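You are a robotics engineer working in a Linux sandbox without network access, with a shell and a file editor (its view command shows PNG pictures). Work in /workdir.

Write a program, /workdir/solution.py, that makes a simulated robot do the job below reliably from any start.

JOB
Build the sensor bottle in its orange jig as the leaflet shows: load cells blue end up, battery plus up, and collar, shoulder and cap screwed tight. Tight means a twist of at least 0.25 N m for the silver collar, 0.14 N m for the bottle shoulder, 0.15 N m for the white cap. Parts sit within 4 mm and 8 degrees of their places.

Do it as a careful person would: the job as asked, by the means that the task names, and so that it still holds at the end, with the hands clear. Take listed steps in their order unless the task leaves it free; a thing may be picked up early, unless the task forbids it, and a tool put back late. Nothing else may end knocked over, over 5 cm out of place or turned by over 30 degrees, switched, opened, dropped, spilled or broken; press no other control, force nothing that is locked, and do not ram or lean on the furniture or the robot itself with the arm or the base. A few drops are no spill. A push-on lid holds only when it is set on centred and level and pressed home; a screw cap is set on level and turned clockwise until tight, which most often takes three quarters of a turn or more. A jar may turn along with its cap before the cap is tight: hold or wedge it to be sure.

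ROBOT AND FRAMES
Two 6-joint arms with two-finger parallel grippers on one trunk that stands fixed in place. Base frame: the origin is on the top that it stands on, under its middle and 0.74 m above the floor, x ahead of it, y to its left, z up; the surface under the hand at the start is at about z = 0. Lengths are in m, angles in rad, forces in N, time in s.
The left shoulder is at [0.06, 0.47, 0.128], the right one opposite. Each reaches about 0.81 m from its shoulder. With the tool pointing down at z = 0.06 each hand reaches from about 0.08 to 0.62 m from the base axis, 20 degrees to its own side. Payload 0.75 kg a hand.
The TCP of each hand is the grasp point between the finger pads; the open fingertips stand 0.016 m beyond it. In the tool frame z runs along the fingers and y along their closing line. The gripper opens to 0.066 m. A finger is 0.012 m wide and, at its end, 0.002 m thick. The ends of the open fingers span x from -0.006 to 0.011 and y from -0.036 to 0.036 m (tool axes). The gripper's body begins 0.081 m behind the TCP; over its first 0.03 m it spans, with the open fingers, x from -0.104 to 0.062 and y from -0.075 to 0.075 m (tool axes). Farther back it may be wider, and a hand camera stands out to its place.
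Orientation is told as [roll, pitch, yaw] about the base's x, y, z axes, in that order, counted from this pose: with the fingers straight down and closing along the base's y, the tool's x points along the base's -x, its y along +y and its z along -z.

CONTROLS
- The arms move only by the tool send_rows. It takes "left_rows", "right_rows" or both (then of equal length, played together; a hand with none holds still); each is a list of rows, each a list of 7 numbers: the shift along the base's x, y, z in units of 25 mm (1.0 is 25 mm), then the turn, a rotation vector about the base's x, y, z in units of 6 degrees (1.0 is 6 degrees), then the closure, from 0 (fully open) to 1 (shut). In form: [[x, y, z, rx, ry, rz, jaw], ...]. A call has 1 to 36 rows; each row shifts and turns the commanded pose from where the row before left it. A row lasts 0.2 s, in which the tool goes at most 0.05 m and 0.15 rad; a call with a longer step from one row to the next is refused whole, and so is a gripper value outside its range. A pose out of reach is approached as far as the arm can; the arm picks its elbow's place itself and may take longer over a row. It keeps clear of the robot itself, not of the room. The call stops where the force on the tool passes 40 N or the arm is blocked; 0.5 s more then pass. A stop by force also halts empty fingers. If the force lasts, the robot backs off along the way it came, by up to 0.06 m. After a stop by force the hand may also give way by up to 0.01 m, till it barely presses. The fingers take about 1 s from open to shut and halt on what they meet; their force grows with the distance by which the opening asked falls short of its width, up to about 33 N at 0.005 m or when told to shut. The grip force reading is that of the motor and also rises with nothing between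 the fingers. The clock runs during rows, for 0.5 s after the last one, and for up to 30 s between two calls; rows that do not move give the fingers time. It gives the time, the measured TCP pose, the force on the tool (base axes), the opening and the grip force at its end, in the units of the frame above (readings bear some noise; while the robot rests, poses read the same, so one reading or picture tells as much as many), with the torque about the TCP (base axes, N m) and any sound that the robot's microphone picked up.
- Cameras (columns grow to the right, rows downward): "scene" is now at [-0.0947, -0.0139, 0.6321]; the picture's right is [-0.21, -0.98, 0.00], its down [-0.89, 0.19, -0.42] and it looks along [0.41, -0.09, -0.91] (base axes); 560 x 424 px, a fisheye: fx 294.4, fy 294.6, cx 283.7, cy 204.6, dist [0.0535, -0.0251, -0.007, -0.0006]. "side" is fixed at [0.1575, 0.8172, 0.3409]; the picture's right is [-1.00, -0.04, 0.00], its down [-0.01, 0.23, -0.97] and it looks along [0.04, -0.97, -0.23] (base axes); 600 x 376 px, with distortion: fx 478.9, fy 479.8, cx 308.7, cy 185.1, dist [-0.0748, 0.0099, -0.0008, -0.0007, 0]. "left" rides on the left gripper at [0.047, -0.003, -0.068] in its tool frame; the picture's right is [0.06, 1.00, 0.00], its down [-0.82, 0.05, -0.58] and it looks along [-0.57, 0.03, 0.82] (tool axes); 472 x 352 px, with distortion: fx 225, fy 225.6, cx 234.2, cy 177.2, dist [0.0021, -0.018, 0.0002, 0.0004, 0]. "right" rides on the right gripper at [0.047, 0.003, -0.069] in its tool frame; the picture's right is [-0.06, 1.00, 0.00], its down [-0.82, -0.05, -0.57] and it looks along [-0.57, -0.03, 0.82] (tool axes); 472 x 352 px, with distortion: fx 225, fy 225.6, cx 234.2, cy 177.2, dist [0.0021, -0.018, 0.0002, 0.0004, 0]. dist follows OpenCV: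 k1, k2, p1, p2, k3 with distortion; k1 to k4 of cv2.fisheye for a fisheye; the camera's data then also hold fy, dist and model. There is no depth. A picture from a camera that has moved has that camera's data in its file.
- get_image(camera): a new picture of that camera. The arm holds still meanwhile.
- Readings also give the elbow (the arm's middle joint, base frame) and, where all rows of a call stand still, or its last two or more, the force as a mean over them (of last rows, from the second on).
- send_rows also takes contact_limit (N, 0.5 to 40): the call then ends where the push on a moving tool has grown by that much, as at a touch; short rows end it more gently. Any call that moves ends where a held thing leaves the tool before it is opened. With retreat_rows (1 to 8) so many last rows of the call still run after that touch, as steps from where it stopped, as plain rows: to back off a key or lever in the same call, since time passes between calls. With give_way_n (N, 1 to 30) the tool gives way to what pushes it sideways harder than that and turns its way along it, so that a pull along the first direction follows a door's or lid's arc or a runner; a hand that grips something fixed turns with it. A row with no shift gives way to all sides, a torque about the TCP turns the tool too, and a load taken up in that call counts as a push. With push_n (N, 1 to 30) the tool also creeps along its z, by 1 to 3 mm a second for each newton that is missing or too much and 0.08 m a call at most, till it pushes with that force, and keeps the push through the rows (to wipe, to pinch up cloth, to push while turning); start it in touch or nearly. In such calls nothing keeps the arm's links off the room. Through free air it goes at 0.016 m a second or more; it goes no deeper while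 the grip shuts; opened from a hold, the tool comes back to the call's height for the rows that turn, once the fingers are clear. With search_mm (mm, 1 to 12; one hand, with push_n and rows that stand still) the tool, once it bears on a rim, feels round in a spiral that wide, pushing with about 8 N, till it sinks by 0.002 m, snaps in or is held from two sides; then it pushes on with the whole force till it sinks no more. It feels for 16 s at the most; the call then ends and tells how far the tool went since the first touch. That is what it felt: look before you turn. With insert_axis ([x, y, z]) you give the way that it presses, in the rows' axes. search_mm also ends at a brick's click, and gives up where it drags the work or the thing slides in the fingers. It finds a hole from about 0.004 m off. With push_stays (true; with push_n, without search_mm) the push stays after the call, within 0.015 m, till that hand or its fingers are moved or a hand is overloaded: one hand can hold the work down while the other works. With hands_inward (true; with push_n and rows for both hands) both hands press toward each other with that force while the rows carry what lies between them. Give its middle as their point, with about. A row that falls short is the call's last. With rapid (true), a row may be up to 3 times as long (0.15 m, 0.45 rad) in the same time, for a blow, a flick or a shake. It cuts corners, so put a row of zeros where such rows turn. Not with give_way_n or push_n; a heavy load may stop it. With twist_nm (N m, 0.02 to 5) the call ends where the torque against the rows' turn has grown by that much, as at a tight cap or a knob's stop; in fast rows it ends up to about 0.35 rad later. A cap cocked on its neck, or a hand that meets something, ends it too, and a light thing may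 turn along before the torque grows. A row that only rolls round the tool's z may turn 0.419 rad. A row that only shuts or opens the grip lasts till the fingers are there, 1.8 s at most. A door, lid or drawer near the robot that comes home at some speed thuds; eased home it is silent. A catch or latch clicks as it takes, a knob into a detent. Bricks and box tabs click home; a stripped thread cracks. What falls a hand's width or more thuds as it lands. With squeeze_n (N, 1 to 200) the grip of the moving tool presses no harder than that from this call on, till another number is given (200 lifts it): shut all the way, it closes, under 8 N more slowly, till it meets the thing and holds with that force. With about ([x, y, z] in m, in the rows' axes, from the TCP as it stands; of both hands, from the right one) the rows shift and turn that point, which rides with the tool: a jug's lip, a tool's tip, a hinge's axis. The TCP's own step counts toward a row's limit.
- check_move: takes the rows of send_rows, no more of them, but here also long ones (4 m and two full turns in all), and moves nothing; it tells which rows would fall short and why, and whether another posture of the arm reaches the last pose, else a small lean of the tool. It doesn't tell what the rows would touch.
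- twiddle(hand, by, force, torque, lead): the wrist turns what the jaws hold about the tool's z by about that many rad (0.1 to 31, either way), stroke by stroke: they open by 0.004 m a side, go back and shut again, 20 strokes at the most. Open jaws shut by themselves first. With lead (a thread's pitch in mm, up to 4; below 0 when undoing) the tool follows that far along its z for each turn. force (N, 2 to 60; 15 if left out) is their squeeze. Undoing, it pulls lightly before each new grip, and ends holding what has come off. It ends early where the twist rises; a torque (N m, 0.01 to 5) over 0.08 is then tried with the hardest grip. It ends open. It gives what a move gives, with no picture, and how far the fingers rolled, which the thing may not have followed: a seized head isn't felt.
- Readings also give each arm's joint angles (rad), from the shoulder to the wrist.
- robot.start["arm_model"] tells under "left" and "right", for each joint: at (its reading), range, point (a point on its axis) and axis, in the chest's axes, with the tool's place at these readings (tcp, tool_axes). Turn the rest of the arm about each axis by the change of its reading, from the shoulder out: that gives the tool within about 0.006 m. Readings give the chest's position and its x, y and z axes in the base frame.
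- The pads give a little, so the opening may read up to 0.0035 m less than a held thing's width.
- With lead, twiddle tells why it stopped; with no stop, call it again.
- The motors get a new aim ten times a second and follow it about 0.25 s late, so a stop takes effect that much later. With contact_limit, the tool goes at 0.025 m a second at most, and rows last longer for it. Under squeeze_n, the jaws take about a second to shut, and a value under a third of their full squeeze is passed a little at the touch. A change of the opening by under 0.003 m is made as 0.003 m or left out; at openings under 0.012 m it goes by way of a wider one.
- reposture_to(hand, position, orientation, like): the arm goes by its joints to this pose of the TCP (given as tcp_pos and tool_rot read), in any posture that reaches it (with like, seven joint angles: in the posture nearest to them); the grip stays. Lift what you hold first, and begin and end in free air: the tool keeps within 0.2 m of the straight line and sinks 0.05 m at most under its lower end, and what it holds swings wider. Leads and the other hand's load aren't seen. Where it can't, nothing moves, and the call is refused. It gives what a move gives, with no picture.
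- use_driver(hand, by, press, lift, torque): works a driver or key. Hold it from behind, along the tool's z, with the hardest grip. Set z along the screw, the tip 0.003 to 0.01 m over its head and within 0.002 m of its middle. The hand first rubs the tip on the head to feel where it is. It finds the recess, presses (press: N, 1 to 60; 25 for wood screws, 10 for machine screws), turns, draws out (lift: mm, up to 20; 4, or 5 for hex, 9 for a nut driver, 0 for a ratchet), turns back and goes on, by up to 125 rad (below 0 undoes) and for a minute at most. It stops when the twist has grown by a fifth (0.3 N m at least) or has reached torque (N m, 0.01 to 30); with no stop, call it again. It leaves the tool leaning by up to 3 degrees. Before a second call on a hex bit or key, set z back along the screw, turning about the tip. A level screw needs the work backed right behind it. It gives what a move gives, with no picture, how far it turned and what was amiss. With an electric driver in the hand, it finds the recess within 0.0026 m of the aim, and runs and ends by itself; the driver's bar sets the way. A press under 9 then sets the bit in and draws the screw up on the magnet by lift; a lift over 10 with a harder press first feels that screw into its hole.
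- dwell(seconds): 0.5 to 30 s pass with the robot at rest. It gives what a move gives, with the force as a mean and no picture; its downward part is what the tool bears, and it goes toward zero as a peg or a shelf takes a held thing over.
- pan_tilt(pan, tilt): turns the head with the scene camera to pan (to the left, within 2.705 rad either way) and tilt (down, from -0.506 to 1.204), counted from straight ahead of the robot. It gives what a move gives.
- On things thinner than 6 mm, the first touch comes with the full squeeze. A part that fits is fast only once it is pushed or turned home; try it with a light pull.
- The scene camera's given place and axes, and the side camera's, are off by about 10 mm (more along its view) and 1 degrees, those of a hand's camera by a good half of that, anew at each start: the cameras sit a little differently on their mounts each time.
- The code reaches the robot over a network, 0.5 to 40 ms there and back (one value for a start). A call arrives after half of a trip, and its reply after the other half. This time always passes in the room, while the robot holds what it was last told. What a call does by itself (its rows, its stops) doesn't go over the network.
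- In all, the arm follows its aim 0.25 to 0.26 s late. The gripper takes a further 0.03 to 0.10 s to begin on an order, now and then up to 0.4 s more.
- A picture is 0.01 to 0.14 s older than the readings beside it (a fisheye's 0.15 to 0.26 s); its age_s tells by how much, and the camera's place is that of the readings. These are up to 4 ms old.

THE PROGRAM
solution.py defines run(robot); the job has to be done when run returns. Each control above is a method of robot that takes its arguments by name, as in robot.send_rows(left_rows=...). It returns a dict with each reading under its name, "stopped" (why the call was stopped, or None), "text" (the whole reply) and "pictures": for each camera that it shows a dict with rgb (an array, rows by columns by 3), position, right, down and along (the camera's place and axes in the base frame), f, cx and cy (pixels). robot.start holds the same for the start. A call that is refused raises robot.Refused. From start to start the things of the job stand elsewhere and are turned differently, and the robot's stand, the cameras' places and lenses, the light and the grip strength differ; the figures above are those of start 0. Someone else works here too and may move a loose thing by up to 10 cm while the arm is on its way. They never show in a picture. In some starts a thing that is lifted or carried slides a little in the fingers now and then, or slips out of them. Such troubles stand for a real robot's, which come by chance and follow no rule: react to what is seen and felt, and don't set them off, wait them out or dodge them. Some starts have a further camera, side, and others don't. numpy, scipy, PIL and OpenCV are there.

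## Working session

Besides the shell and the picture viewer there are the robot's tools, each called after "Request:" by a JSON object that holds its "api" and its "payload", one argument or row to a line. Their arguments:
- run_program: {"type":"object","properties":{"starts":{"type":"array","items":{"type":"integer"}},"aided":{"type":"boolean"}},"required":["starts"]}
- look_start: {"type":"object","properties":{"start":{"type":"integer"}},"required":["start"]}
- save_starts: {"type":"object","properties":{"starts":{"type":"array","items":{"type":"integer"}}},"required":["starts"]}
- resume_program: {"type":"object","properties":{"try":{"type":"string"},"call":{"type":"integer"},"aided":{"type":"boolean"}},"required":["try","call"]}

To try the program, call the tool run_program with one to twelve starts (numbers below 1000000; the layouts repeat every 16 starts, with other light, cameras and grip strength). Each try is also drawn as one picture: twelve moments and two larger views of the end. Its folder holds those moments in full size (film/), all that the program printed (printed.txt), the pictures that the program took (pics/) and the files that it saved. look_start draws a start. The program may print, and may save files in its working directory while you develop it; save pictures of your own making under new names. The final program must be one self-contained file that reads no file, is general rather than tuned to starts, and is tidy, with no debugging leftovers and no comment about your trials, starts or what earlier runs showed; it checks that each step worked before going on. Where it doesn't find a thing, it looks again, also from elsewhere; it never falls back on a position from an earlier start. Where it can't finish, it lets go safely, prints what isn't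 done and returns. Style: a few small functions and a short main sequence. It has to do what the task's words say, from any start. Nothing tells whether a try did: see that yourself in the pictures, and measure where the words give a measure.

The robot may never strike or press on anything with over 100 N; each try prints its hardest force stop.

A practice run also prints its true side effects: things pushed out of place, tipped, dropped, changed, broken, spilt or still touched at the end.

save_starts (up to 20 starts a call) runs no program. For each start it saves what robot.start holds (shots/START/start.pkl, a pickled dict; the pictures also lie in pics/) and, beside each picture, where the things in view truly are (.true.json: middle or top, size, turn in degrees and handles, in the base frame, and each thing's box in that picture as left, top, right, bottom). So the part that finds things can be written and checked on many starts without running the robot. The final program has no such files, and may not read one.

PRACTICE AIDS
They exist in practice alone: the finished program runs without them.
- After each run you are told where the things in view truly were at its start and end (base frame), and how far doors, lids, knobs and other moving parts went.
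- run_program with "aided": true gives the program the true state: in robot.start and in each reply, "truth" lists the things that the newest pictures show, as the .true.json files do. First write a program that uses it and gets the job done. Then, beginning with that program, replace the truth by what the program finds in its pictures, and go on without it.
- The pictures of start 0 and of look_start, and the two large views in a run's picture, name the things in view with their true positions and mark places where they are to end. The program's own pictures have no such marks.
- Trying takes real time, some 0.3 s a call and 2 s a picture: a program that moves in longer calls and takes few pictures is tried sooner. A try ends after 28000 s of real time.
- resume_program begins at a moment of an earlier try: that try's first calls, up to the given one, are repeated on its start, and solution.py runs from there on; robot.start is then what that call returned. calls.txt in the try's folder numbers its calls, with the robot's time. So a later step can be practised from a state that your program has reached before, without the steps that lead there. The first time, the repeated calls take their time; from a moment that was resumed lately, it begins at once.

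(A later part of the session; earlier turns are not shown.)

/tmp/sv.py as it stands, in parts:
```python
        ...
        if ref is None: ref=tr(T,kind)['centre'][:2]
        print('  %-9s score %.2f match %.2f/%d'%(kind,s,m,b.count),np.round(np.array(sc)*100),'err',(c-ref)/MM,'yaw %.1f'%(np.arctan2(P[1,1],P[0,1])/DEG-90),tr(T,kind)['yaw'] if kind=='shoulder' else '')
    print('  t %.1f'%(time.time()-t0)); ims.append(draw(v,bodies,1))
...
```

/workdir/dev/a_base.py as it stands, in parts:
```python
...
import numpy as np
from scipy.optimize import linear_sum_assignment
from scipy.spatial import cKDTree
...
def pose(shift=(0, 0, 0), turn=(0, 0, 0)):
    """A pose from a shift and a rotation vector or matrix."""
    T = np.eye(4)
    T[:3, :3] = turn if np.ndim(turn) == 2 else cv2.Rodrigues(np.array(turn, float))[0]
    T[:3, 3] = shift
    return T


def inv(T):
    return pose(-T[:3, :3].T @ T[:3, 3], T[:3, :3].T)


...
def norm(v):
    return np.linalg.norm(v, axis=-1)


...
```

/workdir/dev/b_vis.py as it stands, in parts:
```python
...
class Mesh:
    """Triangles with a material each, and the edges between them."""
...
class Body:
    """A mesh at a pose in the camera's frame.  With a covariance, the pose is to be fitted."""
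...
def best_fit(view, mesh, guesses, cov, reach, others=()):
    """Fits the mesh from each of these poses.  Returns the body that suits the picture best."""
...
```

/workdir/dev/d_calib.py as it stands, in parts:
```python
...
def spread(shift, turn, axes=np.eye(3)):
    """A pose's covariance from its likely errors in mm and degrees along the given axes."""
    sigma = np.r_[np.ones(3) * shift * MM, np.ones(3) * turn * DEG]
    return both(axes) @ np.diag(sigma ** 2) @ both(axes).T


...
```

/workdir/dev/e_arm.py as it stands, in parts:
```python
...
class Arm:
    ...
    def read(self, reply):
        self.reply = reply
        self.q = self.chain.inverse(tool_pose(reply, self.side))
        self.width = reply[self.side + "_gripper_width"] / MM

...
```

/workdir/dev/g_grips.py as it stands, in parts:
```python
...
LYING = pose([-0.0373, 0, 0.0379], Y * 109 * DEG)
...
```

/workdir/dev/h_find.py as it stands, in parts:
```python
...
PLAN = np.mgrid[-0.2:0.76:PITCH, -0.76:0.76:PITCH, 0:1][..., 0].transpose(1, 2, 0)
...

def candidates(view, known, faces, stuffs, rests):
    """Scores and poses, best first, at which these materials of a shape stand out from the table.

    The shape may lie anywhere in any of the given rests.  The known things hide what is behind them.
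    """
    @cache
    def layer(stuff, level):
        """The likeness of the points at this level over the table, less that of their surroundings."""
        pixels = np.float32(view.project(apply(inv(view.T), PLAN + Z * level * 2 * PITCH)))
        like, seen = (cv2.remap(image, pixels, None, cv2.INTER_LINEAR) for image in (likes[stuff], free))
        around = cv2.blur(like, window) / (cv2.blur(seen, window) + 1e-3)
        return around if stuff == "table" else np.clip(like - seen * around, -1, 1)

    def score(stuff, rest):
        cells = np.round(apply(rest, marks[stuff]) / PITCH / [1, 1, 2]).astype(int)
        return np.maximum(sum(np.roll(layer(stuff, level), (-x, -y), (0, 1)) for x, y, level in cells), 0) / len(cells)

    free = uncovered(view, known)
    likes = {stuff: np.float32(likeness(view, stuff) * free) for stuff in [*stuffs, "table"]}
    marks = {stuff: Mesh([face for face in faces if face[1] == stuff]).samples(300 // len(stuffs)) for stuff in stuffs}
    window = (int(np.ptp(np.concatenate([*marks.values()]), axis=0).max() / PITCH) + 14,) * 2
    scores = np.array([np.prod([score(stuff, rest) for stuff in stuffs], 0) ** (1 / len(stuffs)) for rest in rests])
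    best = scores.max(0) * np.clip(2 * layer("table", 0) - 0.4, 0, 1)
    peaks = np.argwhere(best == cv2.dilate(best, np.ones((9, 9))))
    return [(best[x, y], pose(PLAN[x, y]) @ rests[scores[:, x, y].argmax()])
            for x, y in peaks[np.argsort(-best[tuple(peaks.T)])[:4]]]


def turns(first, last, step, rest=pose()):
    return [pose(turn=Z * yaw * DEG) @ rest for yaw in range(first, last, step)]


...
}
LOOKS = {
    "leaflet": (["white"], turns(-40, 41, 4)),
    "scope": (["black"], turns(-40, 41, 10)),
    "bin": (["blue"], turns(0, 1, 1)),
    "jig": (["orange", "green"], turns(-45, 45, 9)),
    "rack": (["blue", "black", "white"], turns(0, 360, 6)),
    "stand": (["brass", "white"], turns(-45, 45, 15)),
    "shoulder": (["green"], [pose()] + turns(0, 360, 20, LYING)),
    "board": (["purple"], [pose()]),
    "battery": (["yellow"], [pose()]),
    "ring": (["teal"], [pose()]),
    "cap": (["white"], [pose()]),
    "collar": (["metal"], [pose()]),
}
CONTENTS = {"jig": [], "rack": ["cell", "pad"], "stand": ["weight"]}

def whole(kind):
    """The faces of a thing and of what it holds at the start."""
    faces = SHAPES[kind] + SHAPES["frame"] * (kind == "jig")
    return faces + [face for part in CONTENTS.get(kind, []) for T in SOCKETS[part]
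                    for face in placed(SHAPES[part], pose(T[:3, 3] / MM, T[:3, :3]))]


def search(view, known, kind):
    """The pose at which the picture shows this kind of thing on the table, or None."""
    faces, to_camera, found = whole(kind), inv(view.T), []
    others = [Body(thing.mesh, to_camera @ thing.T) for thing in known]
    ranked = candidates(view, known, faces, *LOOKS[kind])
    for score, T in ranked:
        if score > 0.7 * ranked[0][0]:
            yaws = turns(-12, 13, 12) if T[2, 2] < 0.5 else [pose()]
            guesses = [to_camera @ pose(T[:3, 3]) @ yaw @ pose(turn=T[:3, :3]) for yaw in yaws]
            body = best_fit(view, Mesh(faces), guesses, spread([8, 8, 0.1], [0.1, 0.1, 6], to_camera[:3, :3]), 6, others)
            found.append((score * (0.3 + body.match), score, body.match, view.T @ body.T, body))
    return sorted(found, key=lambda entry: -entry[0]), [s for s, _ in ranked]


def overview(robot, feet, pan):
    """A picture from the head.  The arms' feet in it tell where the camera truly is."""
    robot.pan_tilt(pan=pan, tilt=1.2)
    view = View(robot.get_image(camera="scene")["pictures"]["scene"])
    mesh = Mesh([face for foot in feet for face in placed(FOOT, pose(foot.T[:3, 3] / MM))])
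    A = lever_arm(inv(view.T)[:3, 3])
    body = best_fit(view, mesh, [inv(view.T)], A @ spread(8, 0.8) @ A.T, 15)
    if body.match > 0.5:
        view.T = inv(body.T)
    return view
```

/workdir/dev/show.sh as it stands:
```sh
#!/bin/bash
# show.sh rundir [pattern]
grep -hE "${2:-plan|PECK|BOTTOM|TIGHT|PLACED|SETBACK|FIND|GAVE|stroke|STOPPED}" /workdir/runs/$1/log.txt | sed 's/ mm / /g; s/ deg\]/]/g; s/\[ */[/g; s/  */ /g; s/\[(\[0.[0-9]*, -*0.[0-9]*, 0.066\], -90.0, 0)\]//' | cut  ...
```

```bash
cd /workdir; grep -E "spot shoulder|line_up.*shoulder" runs/038_start2/log.txt | cut -c1-170 | head -30; python - <<'E'
import json,glob
T=json.load(open(glob.glob('/workdir/shots/2/pics/*scene.true.json')[0]))
T=T['things'] if isinstance(T,dict) else T
for t in T:
    if 'shoulder' in t['name'] or 'cap' in t['name']: print(t)
E
ls runs/038_start2/ov | tr '\n' ' '; ls runs/038_start2/pics | head
```

```text
 405 spot shoulder [[-1.5  7.1  2.1] mm [ -0.4   0.7 -17.7] deg] 0.98/161
 407 spot shoulder [[0.4 0.2 0.9] mm [-0.1  1.   0.2] deg] 0.90/192
 419 line_up shoulder [[ 2.  -1.2 -1.7] mm [-2.  -1.2 -0.2] deg] 0.55/126
 424 line_up shoulder [[ 0.2 -0.3 -0.1] mm [-0.4 -0.1 -0. ] deg] 0.58/125
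 447 line_up shoulder [[ 1.4 -1.2  0.2] mm [-1.  -1.3 -0. ] deg] 0.58/128
 459 spot shoulder [[-1.8  4.3 -0.6] mm [-0.3 -0.3 -0. ] deg] 0.93/111
 464 spot shoulder [[-0.1 -0.3  0.7] mm [-0.1  0.2  0.2] deg] 0.66/93
 477 line_up collar [[0.8 0.8 0. ] mm [ 0. -0. -0.] deg] shoulder [[-1.3  1.7 -0.3] mm [ 1.2  0.9 -0. ] deg] 0.86/39 0.68/93
 479 line_up collar [[0.9 0.6 0.1] mm [-0. -0. -0.] deg] shoulder [[ 0.1  0.1 -0.1] mm [ 0.1 -0.   0. ] deg] 0.87/49 0.65/89
 501 line_up collar [[-0.1  1.1 -0.1] mm [-0. -0.  0.] deg] shoulder [[-0.8  1.2 -0.1] mm [1.  0.7 0. ] deg] 0.88/42 0.61/85
 509 spot shoulder [[0.8 0.3 1.5] mm [0.5 0.4 3.9] deg] 0.63/68
 512 spot shoulder [[-0.1  1.1  2.2] mm [-0.6  0.   0. ] deg] 0.65/90
 557 spot shoulder [[-0.4 -0.7 -1.1] mm [ 0.1  0.1 -0. ] deg] 0.70/86
 608 spot shoulder [[ 0.8 -0.4 -0.8] mm [ 0.6 -0.2  0.1] deg] 0.58/82
 636 spot shoulder [[ 1.   0.5 -2.1] mm [ 0.2 -0.7 -0.1] deg] 0.69/91
 661 line_up ring [[-0.9 -1.1 -0.8] mm [-0.4 -0.3  0.5] deg] shoulder [[ 0.6  0.2 -0.2] mm [ 0.  -0.1 -0. ] deg] 0.97/175 0.68/75
 664 line_up ring [[ 0.  -0.1 -0.1] mm [-0.2 -0.2 -0. ] deg] shoulder [[ 0.8 -0.1 -0.4] mm [-0.1 -0.2 -0. ] deg] 0.97/187 0.70/80
 693 line_up ring [[ 0.  -0.  -0.2] mm [0.5 0.2 0. ] deg] shoulder [[ 0.8  0.7 -0.3] mm [-0.  -0.1  0. ] deg] 0.92/99 0.76/121
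 720 line_up cap [[ 0.7 -0.5  1.1] mm [ 0.3  0.3 -0. ] deg] shoulder [[-1.4 -0.9  0. ] mm [ 0.  -0.1  0. ] deg] 0.54/85 0.67/57
 724 line_up cap [[ 0.   0.3 -0.1] mm [-0.3 -0.   0. ] deg] shoulder [[-1.1 -0.6  0.2] mm [-0.1  0.  -0. ] deg] 0.68/98 0.67/88
 741 line_up cap [[ 0.1 -0.1  0.2] mm [ 1.6  0.  -0.1] deg] shoulder [[-1.6 -1.2  0.2] mm [-0.2  0.   0. ] deg] 0.68/93 0.69/89
 755 line_up cap [[-0.   0.1  0.1] mm [ 1.3  0.  -0.1] deg] shoulder [[ 0.2 -0.7 -0.1] mm [ 0.1  0.  -0. ] deg] 0.72/98 0.01/11
 772 line_up cap [[-0.   0.2 -0.1] mm [ 0.9 -0.  -0.1] deg] shoulder [[-1.3 -0.7  0.1] mm [-0.2 -0.1  0. ] deg] 0.69/89 0.66/87
 797 line_up cap [[-0.  -0.3  0.3] mm [ 0.7  0.2 -0.1] deg] shoulder [[-1.5 -0.1  0.3] mm [-0.1  0.  -0. ] deg] 0.60/86 0.61/82
 812 line_up cap [[-0.  -0.3  0.3] mm [-0.1  0.3 -0.1] deg] shoulder [[-0.7 -0.4  0.2] mm [-0.1  0.  -0. ] deg] 0.63/95 0.62/84
 827 line_up cap [[-0.1 -0.3  0.2] mm [-0.2  0.1 -0. ] deg] shoulder [[-1.2 -0.5  0.4] mm [-0.2 -0.  -0. ] deg] 0.61/92 0.65/80
 851 line_up cap [[-0.1  0.  -0. ] mm [-0.7  0.3 -0.1] deg] shoulder [[0.8 1.2 1. ] mm [-0.4  0.3 -0.1] deg] 0.66/99 0.60/78
 863 line_up cap [[-0.5 -0.6  0.4] mm [-1.1  0.1 -0.1] deg] shoulder [[-1.4 -0.2  0.2] mm [-0.1  0.   0. ] deg] 0.71/112 0.64/87
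 876 line_up cap [[ 0.   0.1 -0.1] mm [-1.4 -0.2  0.1] deg] shoulder [[-1.6 -0.6  0.2] mm [-0.1 -0.  -0. ] deg] 0.79/99 0.68/82
 896 line_up cap [[-0.  -0.2  0.1] mm [-0.1 -0.2  0.1] deg] shoulder [[-1.2 -0.6  0.2] mm [-0.1  0.   0. ] deg] 0.63/81 0.60/83
{'name': 'bottle shoulder', 'centre': [0.159, -0.324, 0.025], 'size': [0.062, 0.062, 0.079], 'yaw': -63.0, 'tilt': 109, 'foot_top_z': [-0.029, 0.08], 'box': [386, 163, 418, 198]}
{'name': 'white cap', 'centre': [0.452, -0.103, 0.009], 'size': [0.034, 0.033, 0.017], 'yaw': 63.0, 'tilt': 0, 'foot_top_z': [0.0, 0.017], 'box': [282, 90, 295, 103]}
0405.jpg 0407.jpg 0419.jpg 0424.jpg 0447.jpg 0459.jpg 0464.jpg 0477.jpg 0479.jpg 0501.jpg 0509.jpg 0512.jpg 0557.jpg 0608.jpg 0636.jpg 0639.jpg 0644.jpg 0661.jpg 0664.jpg 0693.jpg 0701.jpg 0705.jpg 0708.jpg 0720.jpg 0724.jpg 0741.jpg 0755.jpg 0772.jpg 0797.jpg 0812.jpg 0827.jpg 0851.jpg 0863.jpg 0876.jpg 0896.jpg 0910.jpg 0939.jpg 0953.jpg 1008_right.json
1008_right.png
1021_right.json
1021_right.png
1023_scene.json
1023_scene.png
443_right.json
443_right.png
446_right.json
446_right.png
```

```bash
cd /workdir/runs/038_start2/ov; python - <<'E'
import cv2,numpy as np
ims=[cv2.imread('%04d.jpg'%k)[130:530,230:710] for k in (407,424,464,479,512,636,664,724,741)]
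cv2.imwrite('/tmp/m.png',np.vstack([np.hstack(ims[i:i+3]) for i in (0,3,6)]))
E
cd ..; ls pics | wc -l; grep -n get_image calls.txt | sed -n '60,70p'; ls pics | sort -n | head -12
```

```text
82
741:741 833.1 s get_image
755:755 843.0 s get_image
772:772 855.4 s get_image
797:797 874.0 s get_image
812:812 884.9 s get_image
827:827 895.9 s get_image
851:851 913.1 s get_image
863:863 921.6 s get_image
876:876 930.8 s get_image
896:896 945.2 s get_image
910:910 955.0 s get_image
443_right.json
443_right.png
446_right.json
446_right.png
449_right.json
449_right.png
461_right.json
461_right.png
466_right.json
466_right.png
490_right.json
490_right.png
```

View /tmp/m.png

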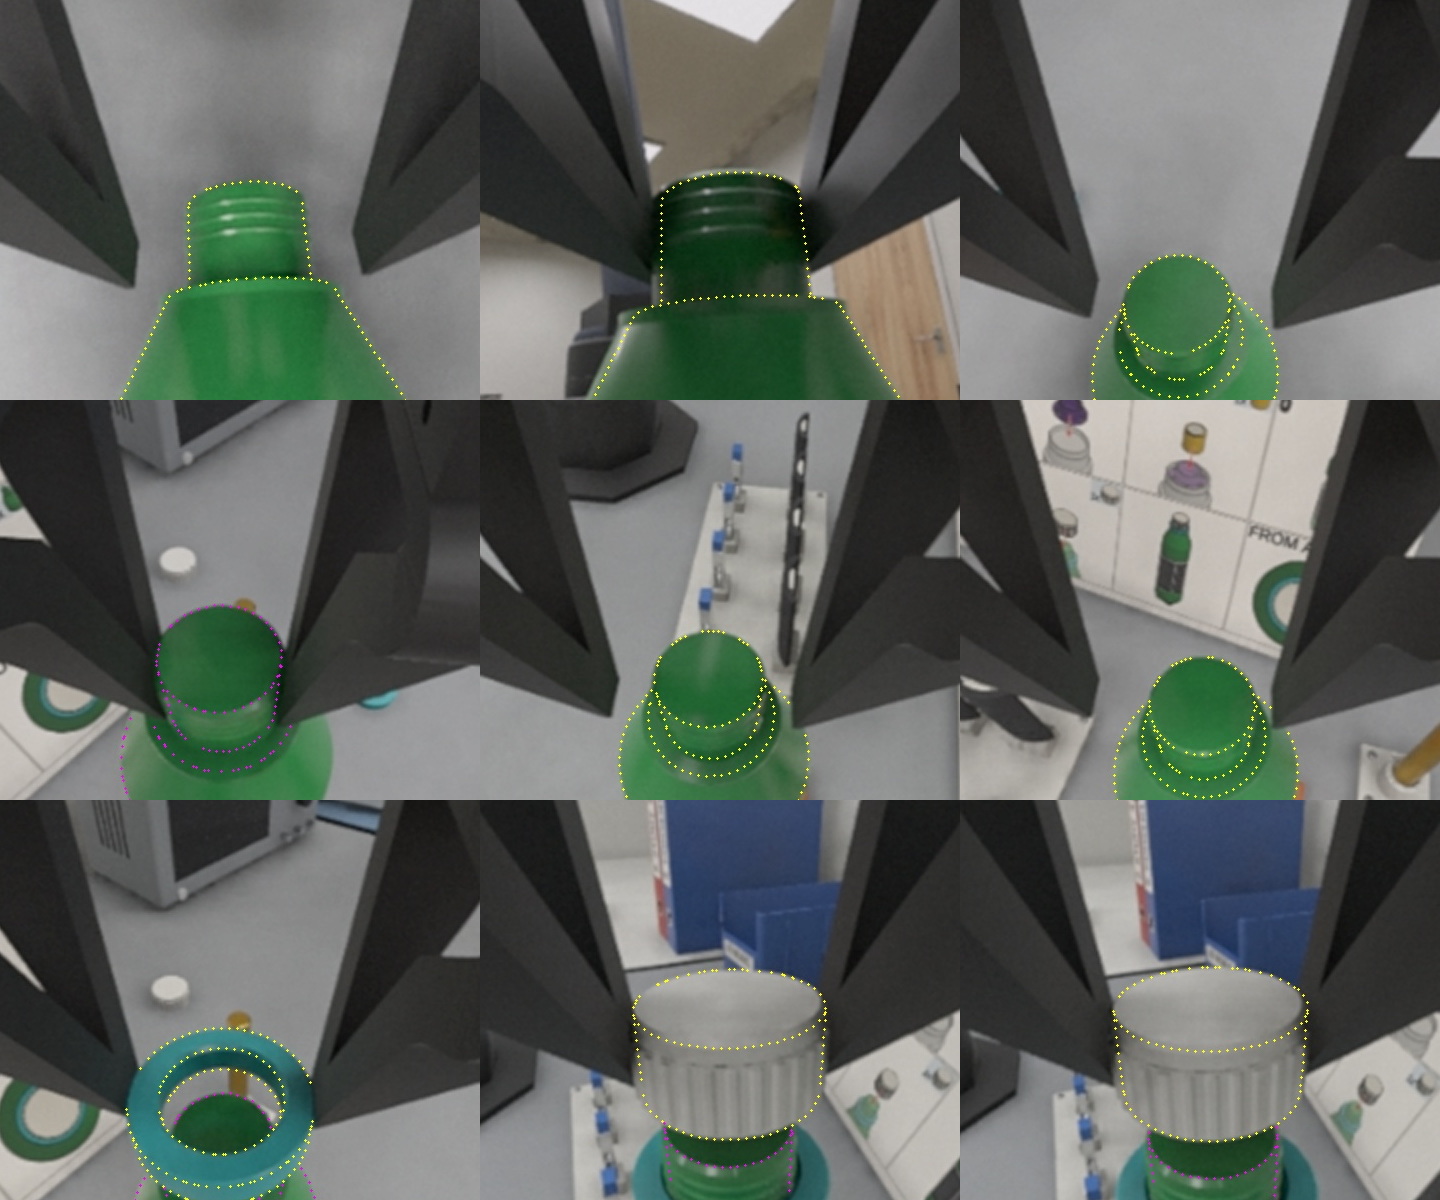

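```bash
cd /workdir/dev; python - <<'E'
s=open('h_find.py').read()
a=s.index('    best = scores.max(0) * np.clip'); b=s.index('def turns')
s=s[:a]+'''    scores *= PLAN[..., 0] > 0.2 if furniture else np.clip(2 * layer("table", 0) - 0.4, 0, 1)
    peaks = np.argwhere((scores == maximum_filter(scores, (1, 9, 9))) & (scores > max(0.08, 0.7 * scores.max())))
    ranked = sorted(map(tuple, peaks), key=scores.__getitem__)[:-20:-1]
    return [(scores[rest, x, y], pose(PLAN[x, y]) @ rests[rest]) for rest, x, y in ranked]


'''+s[b:]
s=s.replace('def candidates(view, known, faces, stuffs, rests):','def candidates(view, known, faces, stuffs, rests, furniture=False):')
a=s.index('LOOKS = {'); b=s.index('CONTENTS')
s=s[:a]+'''LOOKS = {
    "leaflet": (["white"], turns(-40, 41, 4), True),
    "jig": (["orange", "green"], turns(-45, 45, 9)),
    "rack": (["blue", "black", "white"], turns(0, 360, 6)),
    "stand": (["brass", "white"], turns(-45, 45, 15)),
    "scope": (["black"], turns(-20, 21, 5), True),
    "bin": (["blue"], [pose()], True),
    "shoulder": (["green"], [pose()] + turns(0, 360, 20, LYING)),
    "board": (["purple"], [pose()]),
    "battery": (["yellow"], [pose()]),
    "ring": (["teal"], [pose()]),
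    "collar": (["metal"], [pose()]),
    "cap": (["white"], [pose()]),
}
'''+s[b:]
a=s.index('def search'); b=s.index('def overview')
s=s[:a]+'''def search(view, known, kind):
    """The pose at which the picture shows this kind of thing on the table, or None."""
    faces, to_camera, found = whole(kind), inv(view.T), []
    mesh, doubt = Mesh(faces), spread([8, 8, 0.1], [0.1, 0.1, 8], to_camera[:3, :3])
    for score, T in candidates(view, known, faces, *LOOKS[kind]):
        near = [Body(thing.mesh, to_camera @ thing.T) for thing in known if norm((thing.T - T)[:2, 3]) < 0.25]
        body = best_fit(view, mesh, [to_camera @ T], doubt, 6, near)
        found.append((np.sqrt(score * body.count) * body.match, score, body.match, view.T @ body.T, body))
    return sorted(found, key=lambda entry: -entry[0]), [f[0] for f in found]


'''+s[b:]
open('h_find.py','w').write(s)
s=open('a_base.py').read()
s=s.replace('from scipy.optimize','from scipy.ndimage import maximum_filter\nfrom scipy.optimize')
open('a_base.py','w').write(s)
s=open('/tmp/sv.py').read()
s=s.replace('np.round(np.array(sc)*100)','np.round(sorted(sc)[::-1][:4],1),len(sc)')
open('/tmp/sv.py','w').write(s)
E
python /tmp/sv.py | grep -vE "board|ring|leaflet|jig|rack"
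```

```text
== 17
  stand     score 0.41 match 0.92/73 [5.  5.  4.9 4.8] 6 err [0.9 0.3] yaw 0.9 
  scope     score 0.47 match 0.47/117 [3.5 3.2 3.2 3.1] 16 err [ 288.6 -384.8] yaw -7.2 
  bin       score 0.26 match 0.61/43 [2.1] 1 err [309.4 538.4] yaw 3.5 
  shoulder  score 0.53 match 1.00/53 [5.3 5.  4.7 4.5] 19 err [-1.3  1.4] yaw -138.2 -138.0
  battery   score 0.41 match 0.62/17 [1.7] 1 err [-0.6 -0.3] yaw 0.1 
  collar    score 0.52 match 0.81/100 [5.9 0.5] 2 err [-0.1  1.4] yaw 0.1 
  cap       score 0.70 match 0.62/20 [2.3] 1 err [-2.2  1.2] yaw -0.2 
  t 5.9
== 18
  stand     score 0.49 match 0.93/64 [5.2 5.2 4.9 4.8] 6 err [0.3 0.2] yaw -2.6 
  scope     score 0.54 match 0.52/137 [4.5 4.3 4.3 4. ] 10 err [ 286.6 -402.6] yaw -10.8 
  bin       score 0.14 match 0.78/41 [1.9 1.8 0.4] 3 err [310.8 539. ] yaw 3.3 
  shoulder  score 0.52 match 0.73/39 [3.3 2.6 2.5 1.7] 19 err [2.3 0.7] yaw 13.8 -63.0
  battery   score 0.43 match 0.80/20 [2.3] 1 err [0.5 0.6] yaw 0.0 
  collar    score 0.42 match 0.66/81 [3.9 0.5] 2 err [-0.4  0.5] yaw -0.2 
  cap       score 0.64 match 0.59/16 [1.9 0.4] 2 err [-2.8  0.9] yaw -0.0 
  t 5.9
== 19
  stand     score 0.36 match 0.92/66 [4.5 4.3 4.2 3.3] 6 err [-1.4  0.2] yaw 0.5 
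  scope     score 0.38 match 0.54/93 [3.2 2.9 2.7 2.7] 12 err [ 282.8 -402. ] yaw -5.7 
  bin       score 0.20 match 0.47/50 [1.5 1.4] 2 err [307.8 537.5] yaw 4.0 
  shoulder  score 0.49 match 0.97/54 [5.  4.9 4.8 3.8] 19 err [-1.6  2. ] yaw -139.8 -138.0
  battery   score 0.42 match 0.73/18 [2.] 1 err [-1.5  0.3] yaw -0.2 
  collar    score 0.36 match 0.77/72 [4.  0.6] 2 err [-5.3  0.1] yaw 0.1 
  cap       score 0.66 match 0.67/19 [2.4] 1 err [-2.3  1.6] yaw 0.4 
  t 5.7
== 22
  stand     score 0.43 match 0.92/69 [5.  5.  4.9 4.9] 6 err [0.6 0.1] yaw 0.1 
  scope     score 0.50 match 0.43/88 [2.8 2.8 2.6 2.3] 11 err [ 290.3 -393.2] yaw 0.0 
  bin       score 0.20 match 0.64/51 [2.] 1 err [310.6 539.9] yaw 4.0 
  shoulder  score 0.28 match 1.00/53 [3.8 3.4 3.3 2. ] 19 err [-1.   0.8] yaw -255.1 109.0
  battery   score 0.43 match 0.75/19 [2.1] 1 err [0.8 0.8] yaw -0.0 
  collar    score 0.39 match 0.70/81 [4.  0.2] 2 err [-0.7  3. ] yaw 0.1 
  cap       score 0.76 match 0.62/21 [2.5] 1 err [-0.9  0.3] yaw -0.1 
  t 5.8
== 23
  stand     score 0.46 match 1.00/70 [5.7 5.6 5.5 5.3] 6 err [0.7 0.2] yaw -0.1 
  scope     score 0.48 match 0.48/117 [3.6 3.  2.9 2.7] 12 err [ 287.2 -402.3] yaw -10.9 
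  bin       score 0.27 match 0.59/40 [1.9] 1 err [310.3 538.1] yaw 3.1 
  shoulder  score 0.41 match 0.78/43 [3.3 2.9 2.7 2.7] 19 err [-4.3 -0.9] yaw 43.0 44.0
  battery   score 0.15 match 0.60/13 [0.8] 1 err [-2.2  0.2] yaw -0.2 
  collar    score 0.45 match 0.81/95 [5.3 0.4] 2 err [-0.1  1.7] yaw -0.1 
  cap       score 0.68 match 0.94/22 [3.6] 1 err [-1.7  1.6] yaw 0.1 
  t 5.8
== 26
  stand     score 0.41 match 0.94/70 [5.  4.9 4.9 4.8] 6 err [ 0.2 -0.1] yaw 3.2 
  scope     score 0.42 match 0.55/116 [3.8 3.7 3.7 3.6] 15 err [ 288.7 -385.5] yaw -7.4 
  bin       score 0.23 match 0.76/49 [2.6] 1 err [309.6 538.7] yaw 4.1 
  shoulder  score 0.41 match 0.76/43 [3.2 3.2 2.8 2.4] 19 err [-4.8 -1.1] yaw -18.9 10.0
  battery   score 0.45 match 0.81/17 [2.2] 1 err [0.9 0.7] yaw -0.2 
  collar    score 0.49 match 0.66/81 [4.2] 1 err [-0.3 -0.6] yaw -0.1 
  cap       score 0.62 match 0.65/17 [2.1] 1 err [-2.   0.2] yaw -0.1 
  t 5.7
== 30
  stand     score 0.46 match 0.96/82 [5.9 5.7 5.5 5.5] 6 err [-0.3  0.2] yaw -2.9 
  scope     score 0.45 match 0.49/130 [3.7 3.7 3.6 3.4] 11 err [ 283.3 -404.7] yaw -9.0 
  bin       score 0.27 match 0.62/46 [2.2] 1 err [310.5 538.1] yaw 3.1 
  shoulder  score 0.61 match 0.94/66 [6.  5.9 5.4 5.4] 19 err [-0.3  1.2] yaw -13.0 -41.0
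  battery   score 0.18 match 0.52/21 [1.] 1 err [-0.8  1.2] yaw 0.0 
  collar    score 0.42 match 0.87/91 [5.4 0.5] 2 err [-3. -1.] yaw 0.6 
  cap       score 0.68 match 0.64/22 [2.5] 1 err [0.  3.5] yaw -0.1 
  t 6.1
== 31
  stand     score 0.46 match 0.92/69 [5.2 5.2 5.1 5. ] 6 err [ 0. -0.] yaw 0.4 
  scope     score 0.54 match 0.44/130 [3.7 3.6 3.4 3.4] 12 err [ 285.6 -402. ] yaw -10.4 
  bin       score 0.19 match 0.71/48 [2.1] 1 err [310.6 537.9] yaw 3.2 
  shoulder  score 0.60 match 1.00/63 [6.1 6.1 5.8 5.8] 19 err [0.1 0.6] yaw 72.8 113.0
  battery   score 0.38 match 0.83/21 [2.3] 1 err [-0.5  0.2] yaw 0.0 
  collar    score 0.47 match 0.65/79 [4.] 1 err [-1.5  2.2] yaw 0.1 
  cap       score 0.73 match 0.62/21 [2.4] 1 err [-0.9  0.2] yaw -0.2 
  t 6.0
```

View /tmp/m.png

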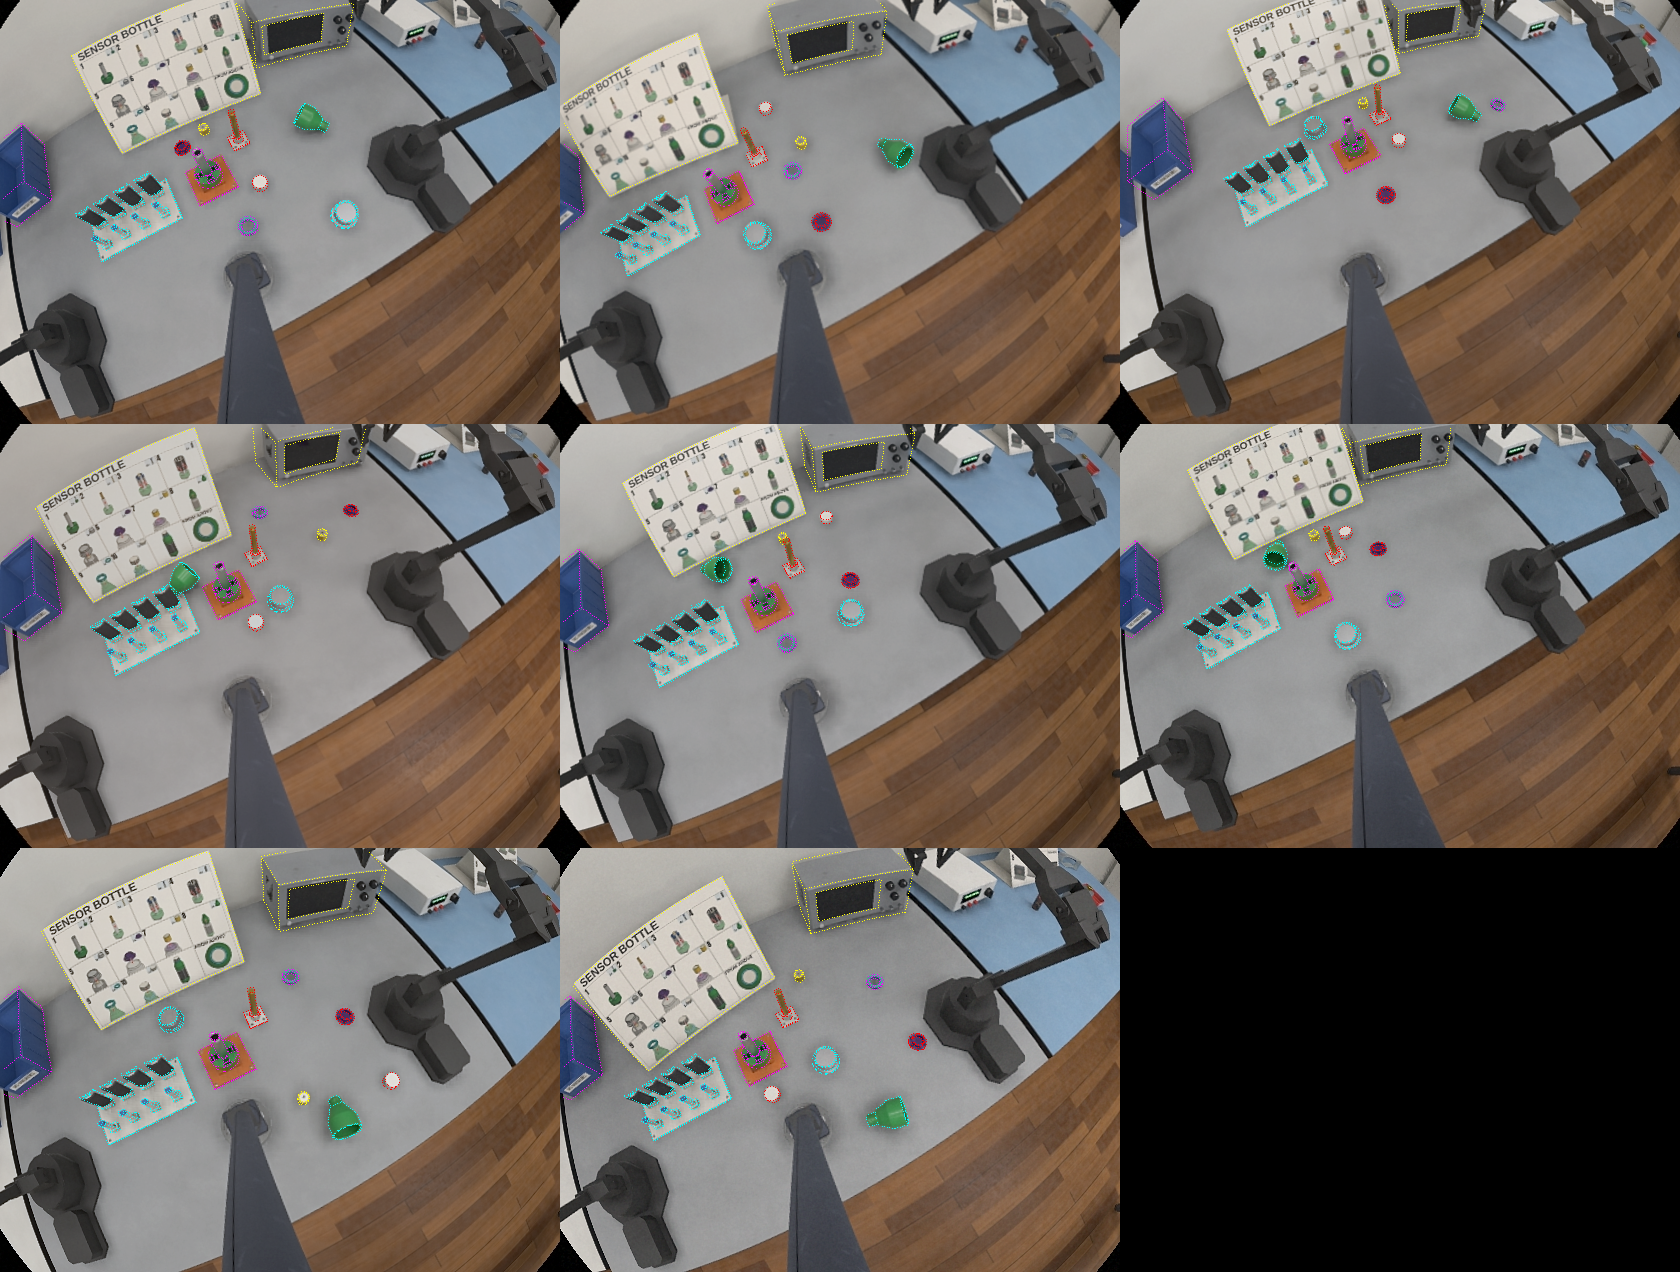

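```bash
cd /workdir; for r in 036_start2 037_start2 032_start0 031_start0; do echo $r; dev/show.sh $r "stroke|TIGHT|PLACED (collar|board|batt)|PECK (collar|board|batt)|BOTTOM" 230 | tail -22; done; dev/show.sh 037_start3 "PLACED|SETB|GAVE|plan" | tail -32
```

```text
036_start2
037_start2
 65 PECK collar height 0.2 [[0.9 -0.9 0.2] [-1.6 -0.7 -0.4]] [1.9, -5.9, 13.9]
 66 BOTTOM [[0.2 0.3 0.3] [0.3 0.3 -0.4]]
 71 PLACED collar [[0.8 0.2 0.8] [-0. -1.7 -0.1]] [([0.255, 0.08, 0.138], -117.0, 0)] 
 118 stroke collar [16 11 13 14 13 13 11 22 15 13 12 14 12 17 13 14 14 11 14 14 13 10 14 16 12 16 15 17 15 15 14 16 14 16] [255.3 80.5 122.4] [255.1 81.9 148.6]
 173 stroke collar [16 18 12 13 9 12 15 12 11 14 12 15 13 13 10 15 20 14 12 17 11 14 15 12 10 11 13 15 15 15 13 16 18] [255.5 80.7 121.2] [254.3 82.8 147.9]
 231 stroke collar [12 13 16 15 17 18 12 16 15 14 14 19 18 17 14 17 15 14 11 22 16 11 15 15 16 12 15 16 16 12 14 14 13] [255.1 80.7 119.6] [255.6 81.2 144.8]
 271 stroke collar [8 16 10 13 13 15 9 16 12 14 16 22 25 33 36 39 42 40 47 50] [255.2 80.7 119.4] [255.4 80.6 146.6]
 275 TIGHT collar [255.2 80.4 117.8] [([0.255, 0.08, 0.132], -117.0, 0)] 
 329 PECK board height -2.5 [[1. 0.1 -2.5] [-2. -0.7 -0. ]] [1.8, -3.1, 18.0]
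 330 BOTTOM [[3. 0.2 -1.1] [-2. -0.8 -0.2]]
 337 PLACED board [[1.7 0.8 -0.5] [-3. -3.5 -1.4]] [([0.255, 0.081, 0.148], 24.0, 0)] 
 371 PECK battery height 11.3 [[1.6 0.7 11.3] [0.9 -0.6 0. ]] [2.9, 4.6, 8.1]
 391 PECK battery height 1.2 [[-1.3 -0.1 1.2] [0.4 -0.3 0.1]] [-2.7, -8.5, 4.4]
 392 BOTTOM [[0.7 0.7 1.4] [0.2 -0. -0.1]]
 402 PLACED battery [[-0.5 0.6 1. ] [-0.4 0.7 -0. ]] [([0.255, 0.081, 0.153], -75.0, 0)] 
 452 BOTTOM [[0.5 1.3 1.2] [-1.5 -1.9 -0.3]]
032_start0
031_start0
 25 plan weight 0.32 right w14 t10 -> direct
 85 PLACED weight [[0.7 -0.3 -0. ] [0.3 -0.1 0.1]] [([0.305, -0.121, 0.082], -71.0, 0)] 
 85 plan cell 2.96 left w12 t22 -> [305 -103] up
 124 PLACED cell [[0.1 -1.2 0. ] [-1. -0.5 0.6]] [([0.304, -0.103, 0.058], -90.0, 0)] 
 124 plan cell 0.80 right w12 t-12 -> direct
 130 SETBACK the cell is not where it was
 134 GAVE UP cell lostgrep: /workdir/runs/032_start0/log.txt: No such file or directory
```

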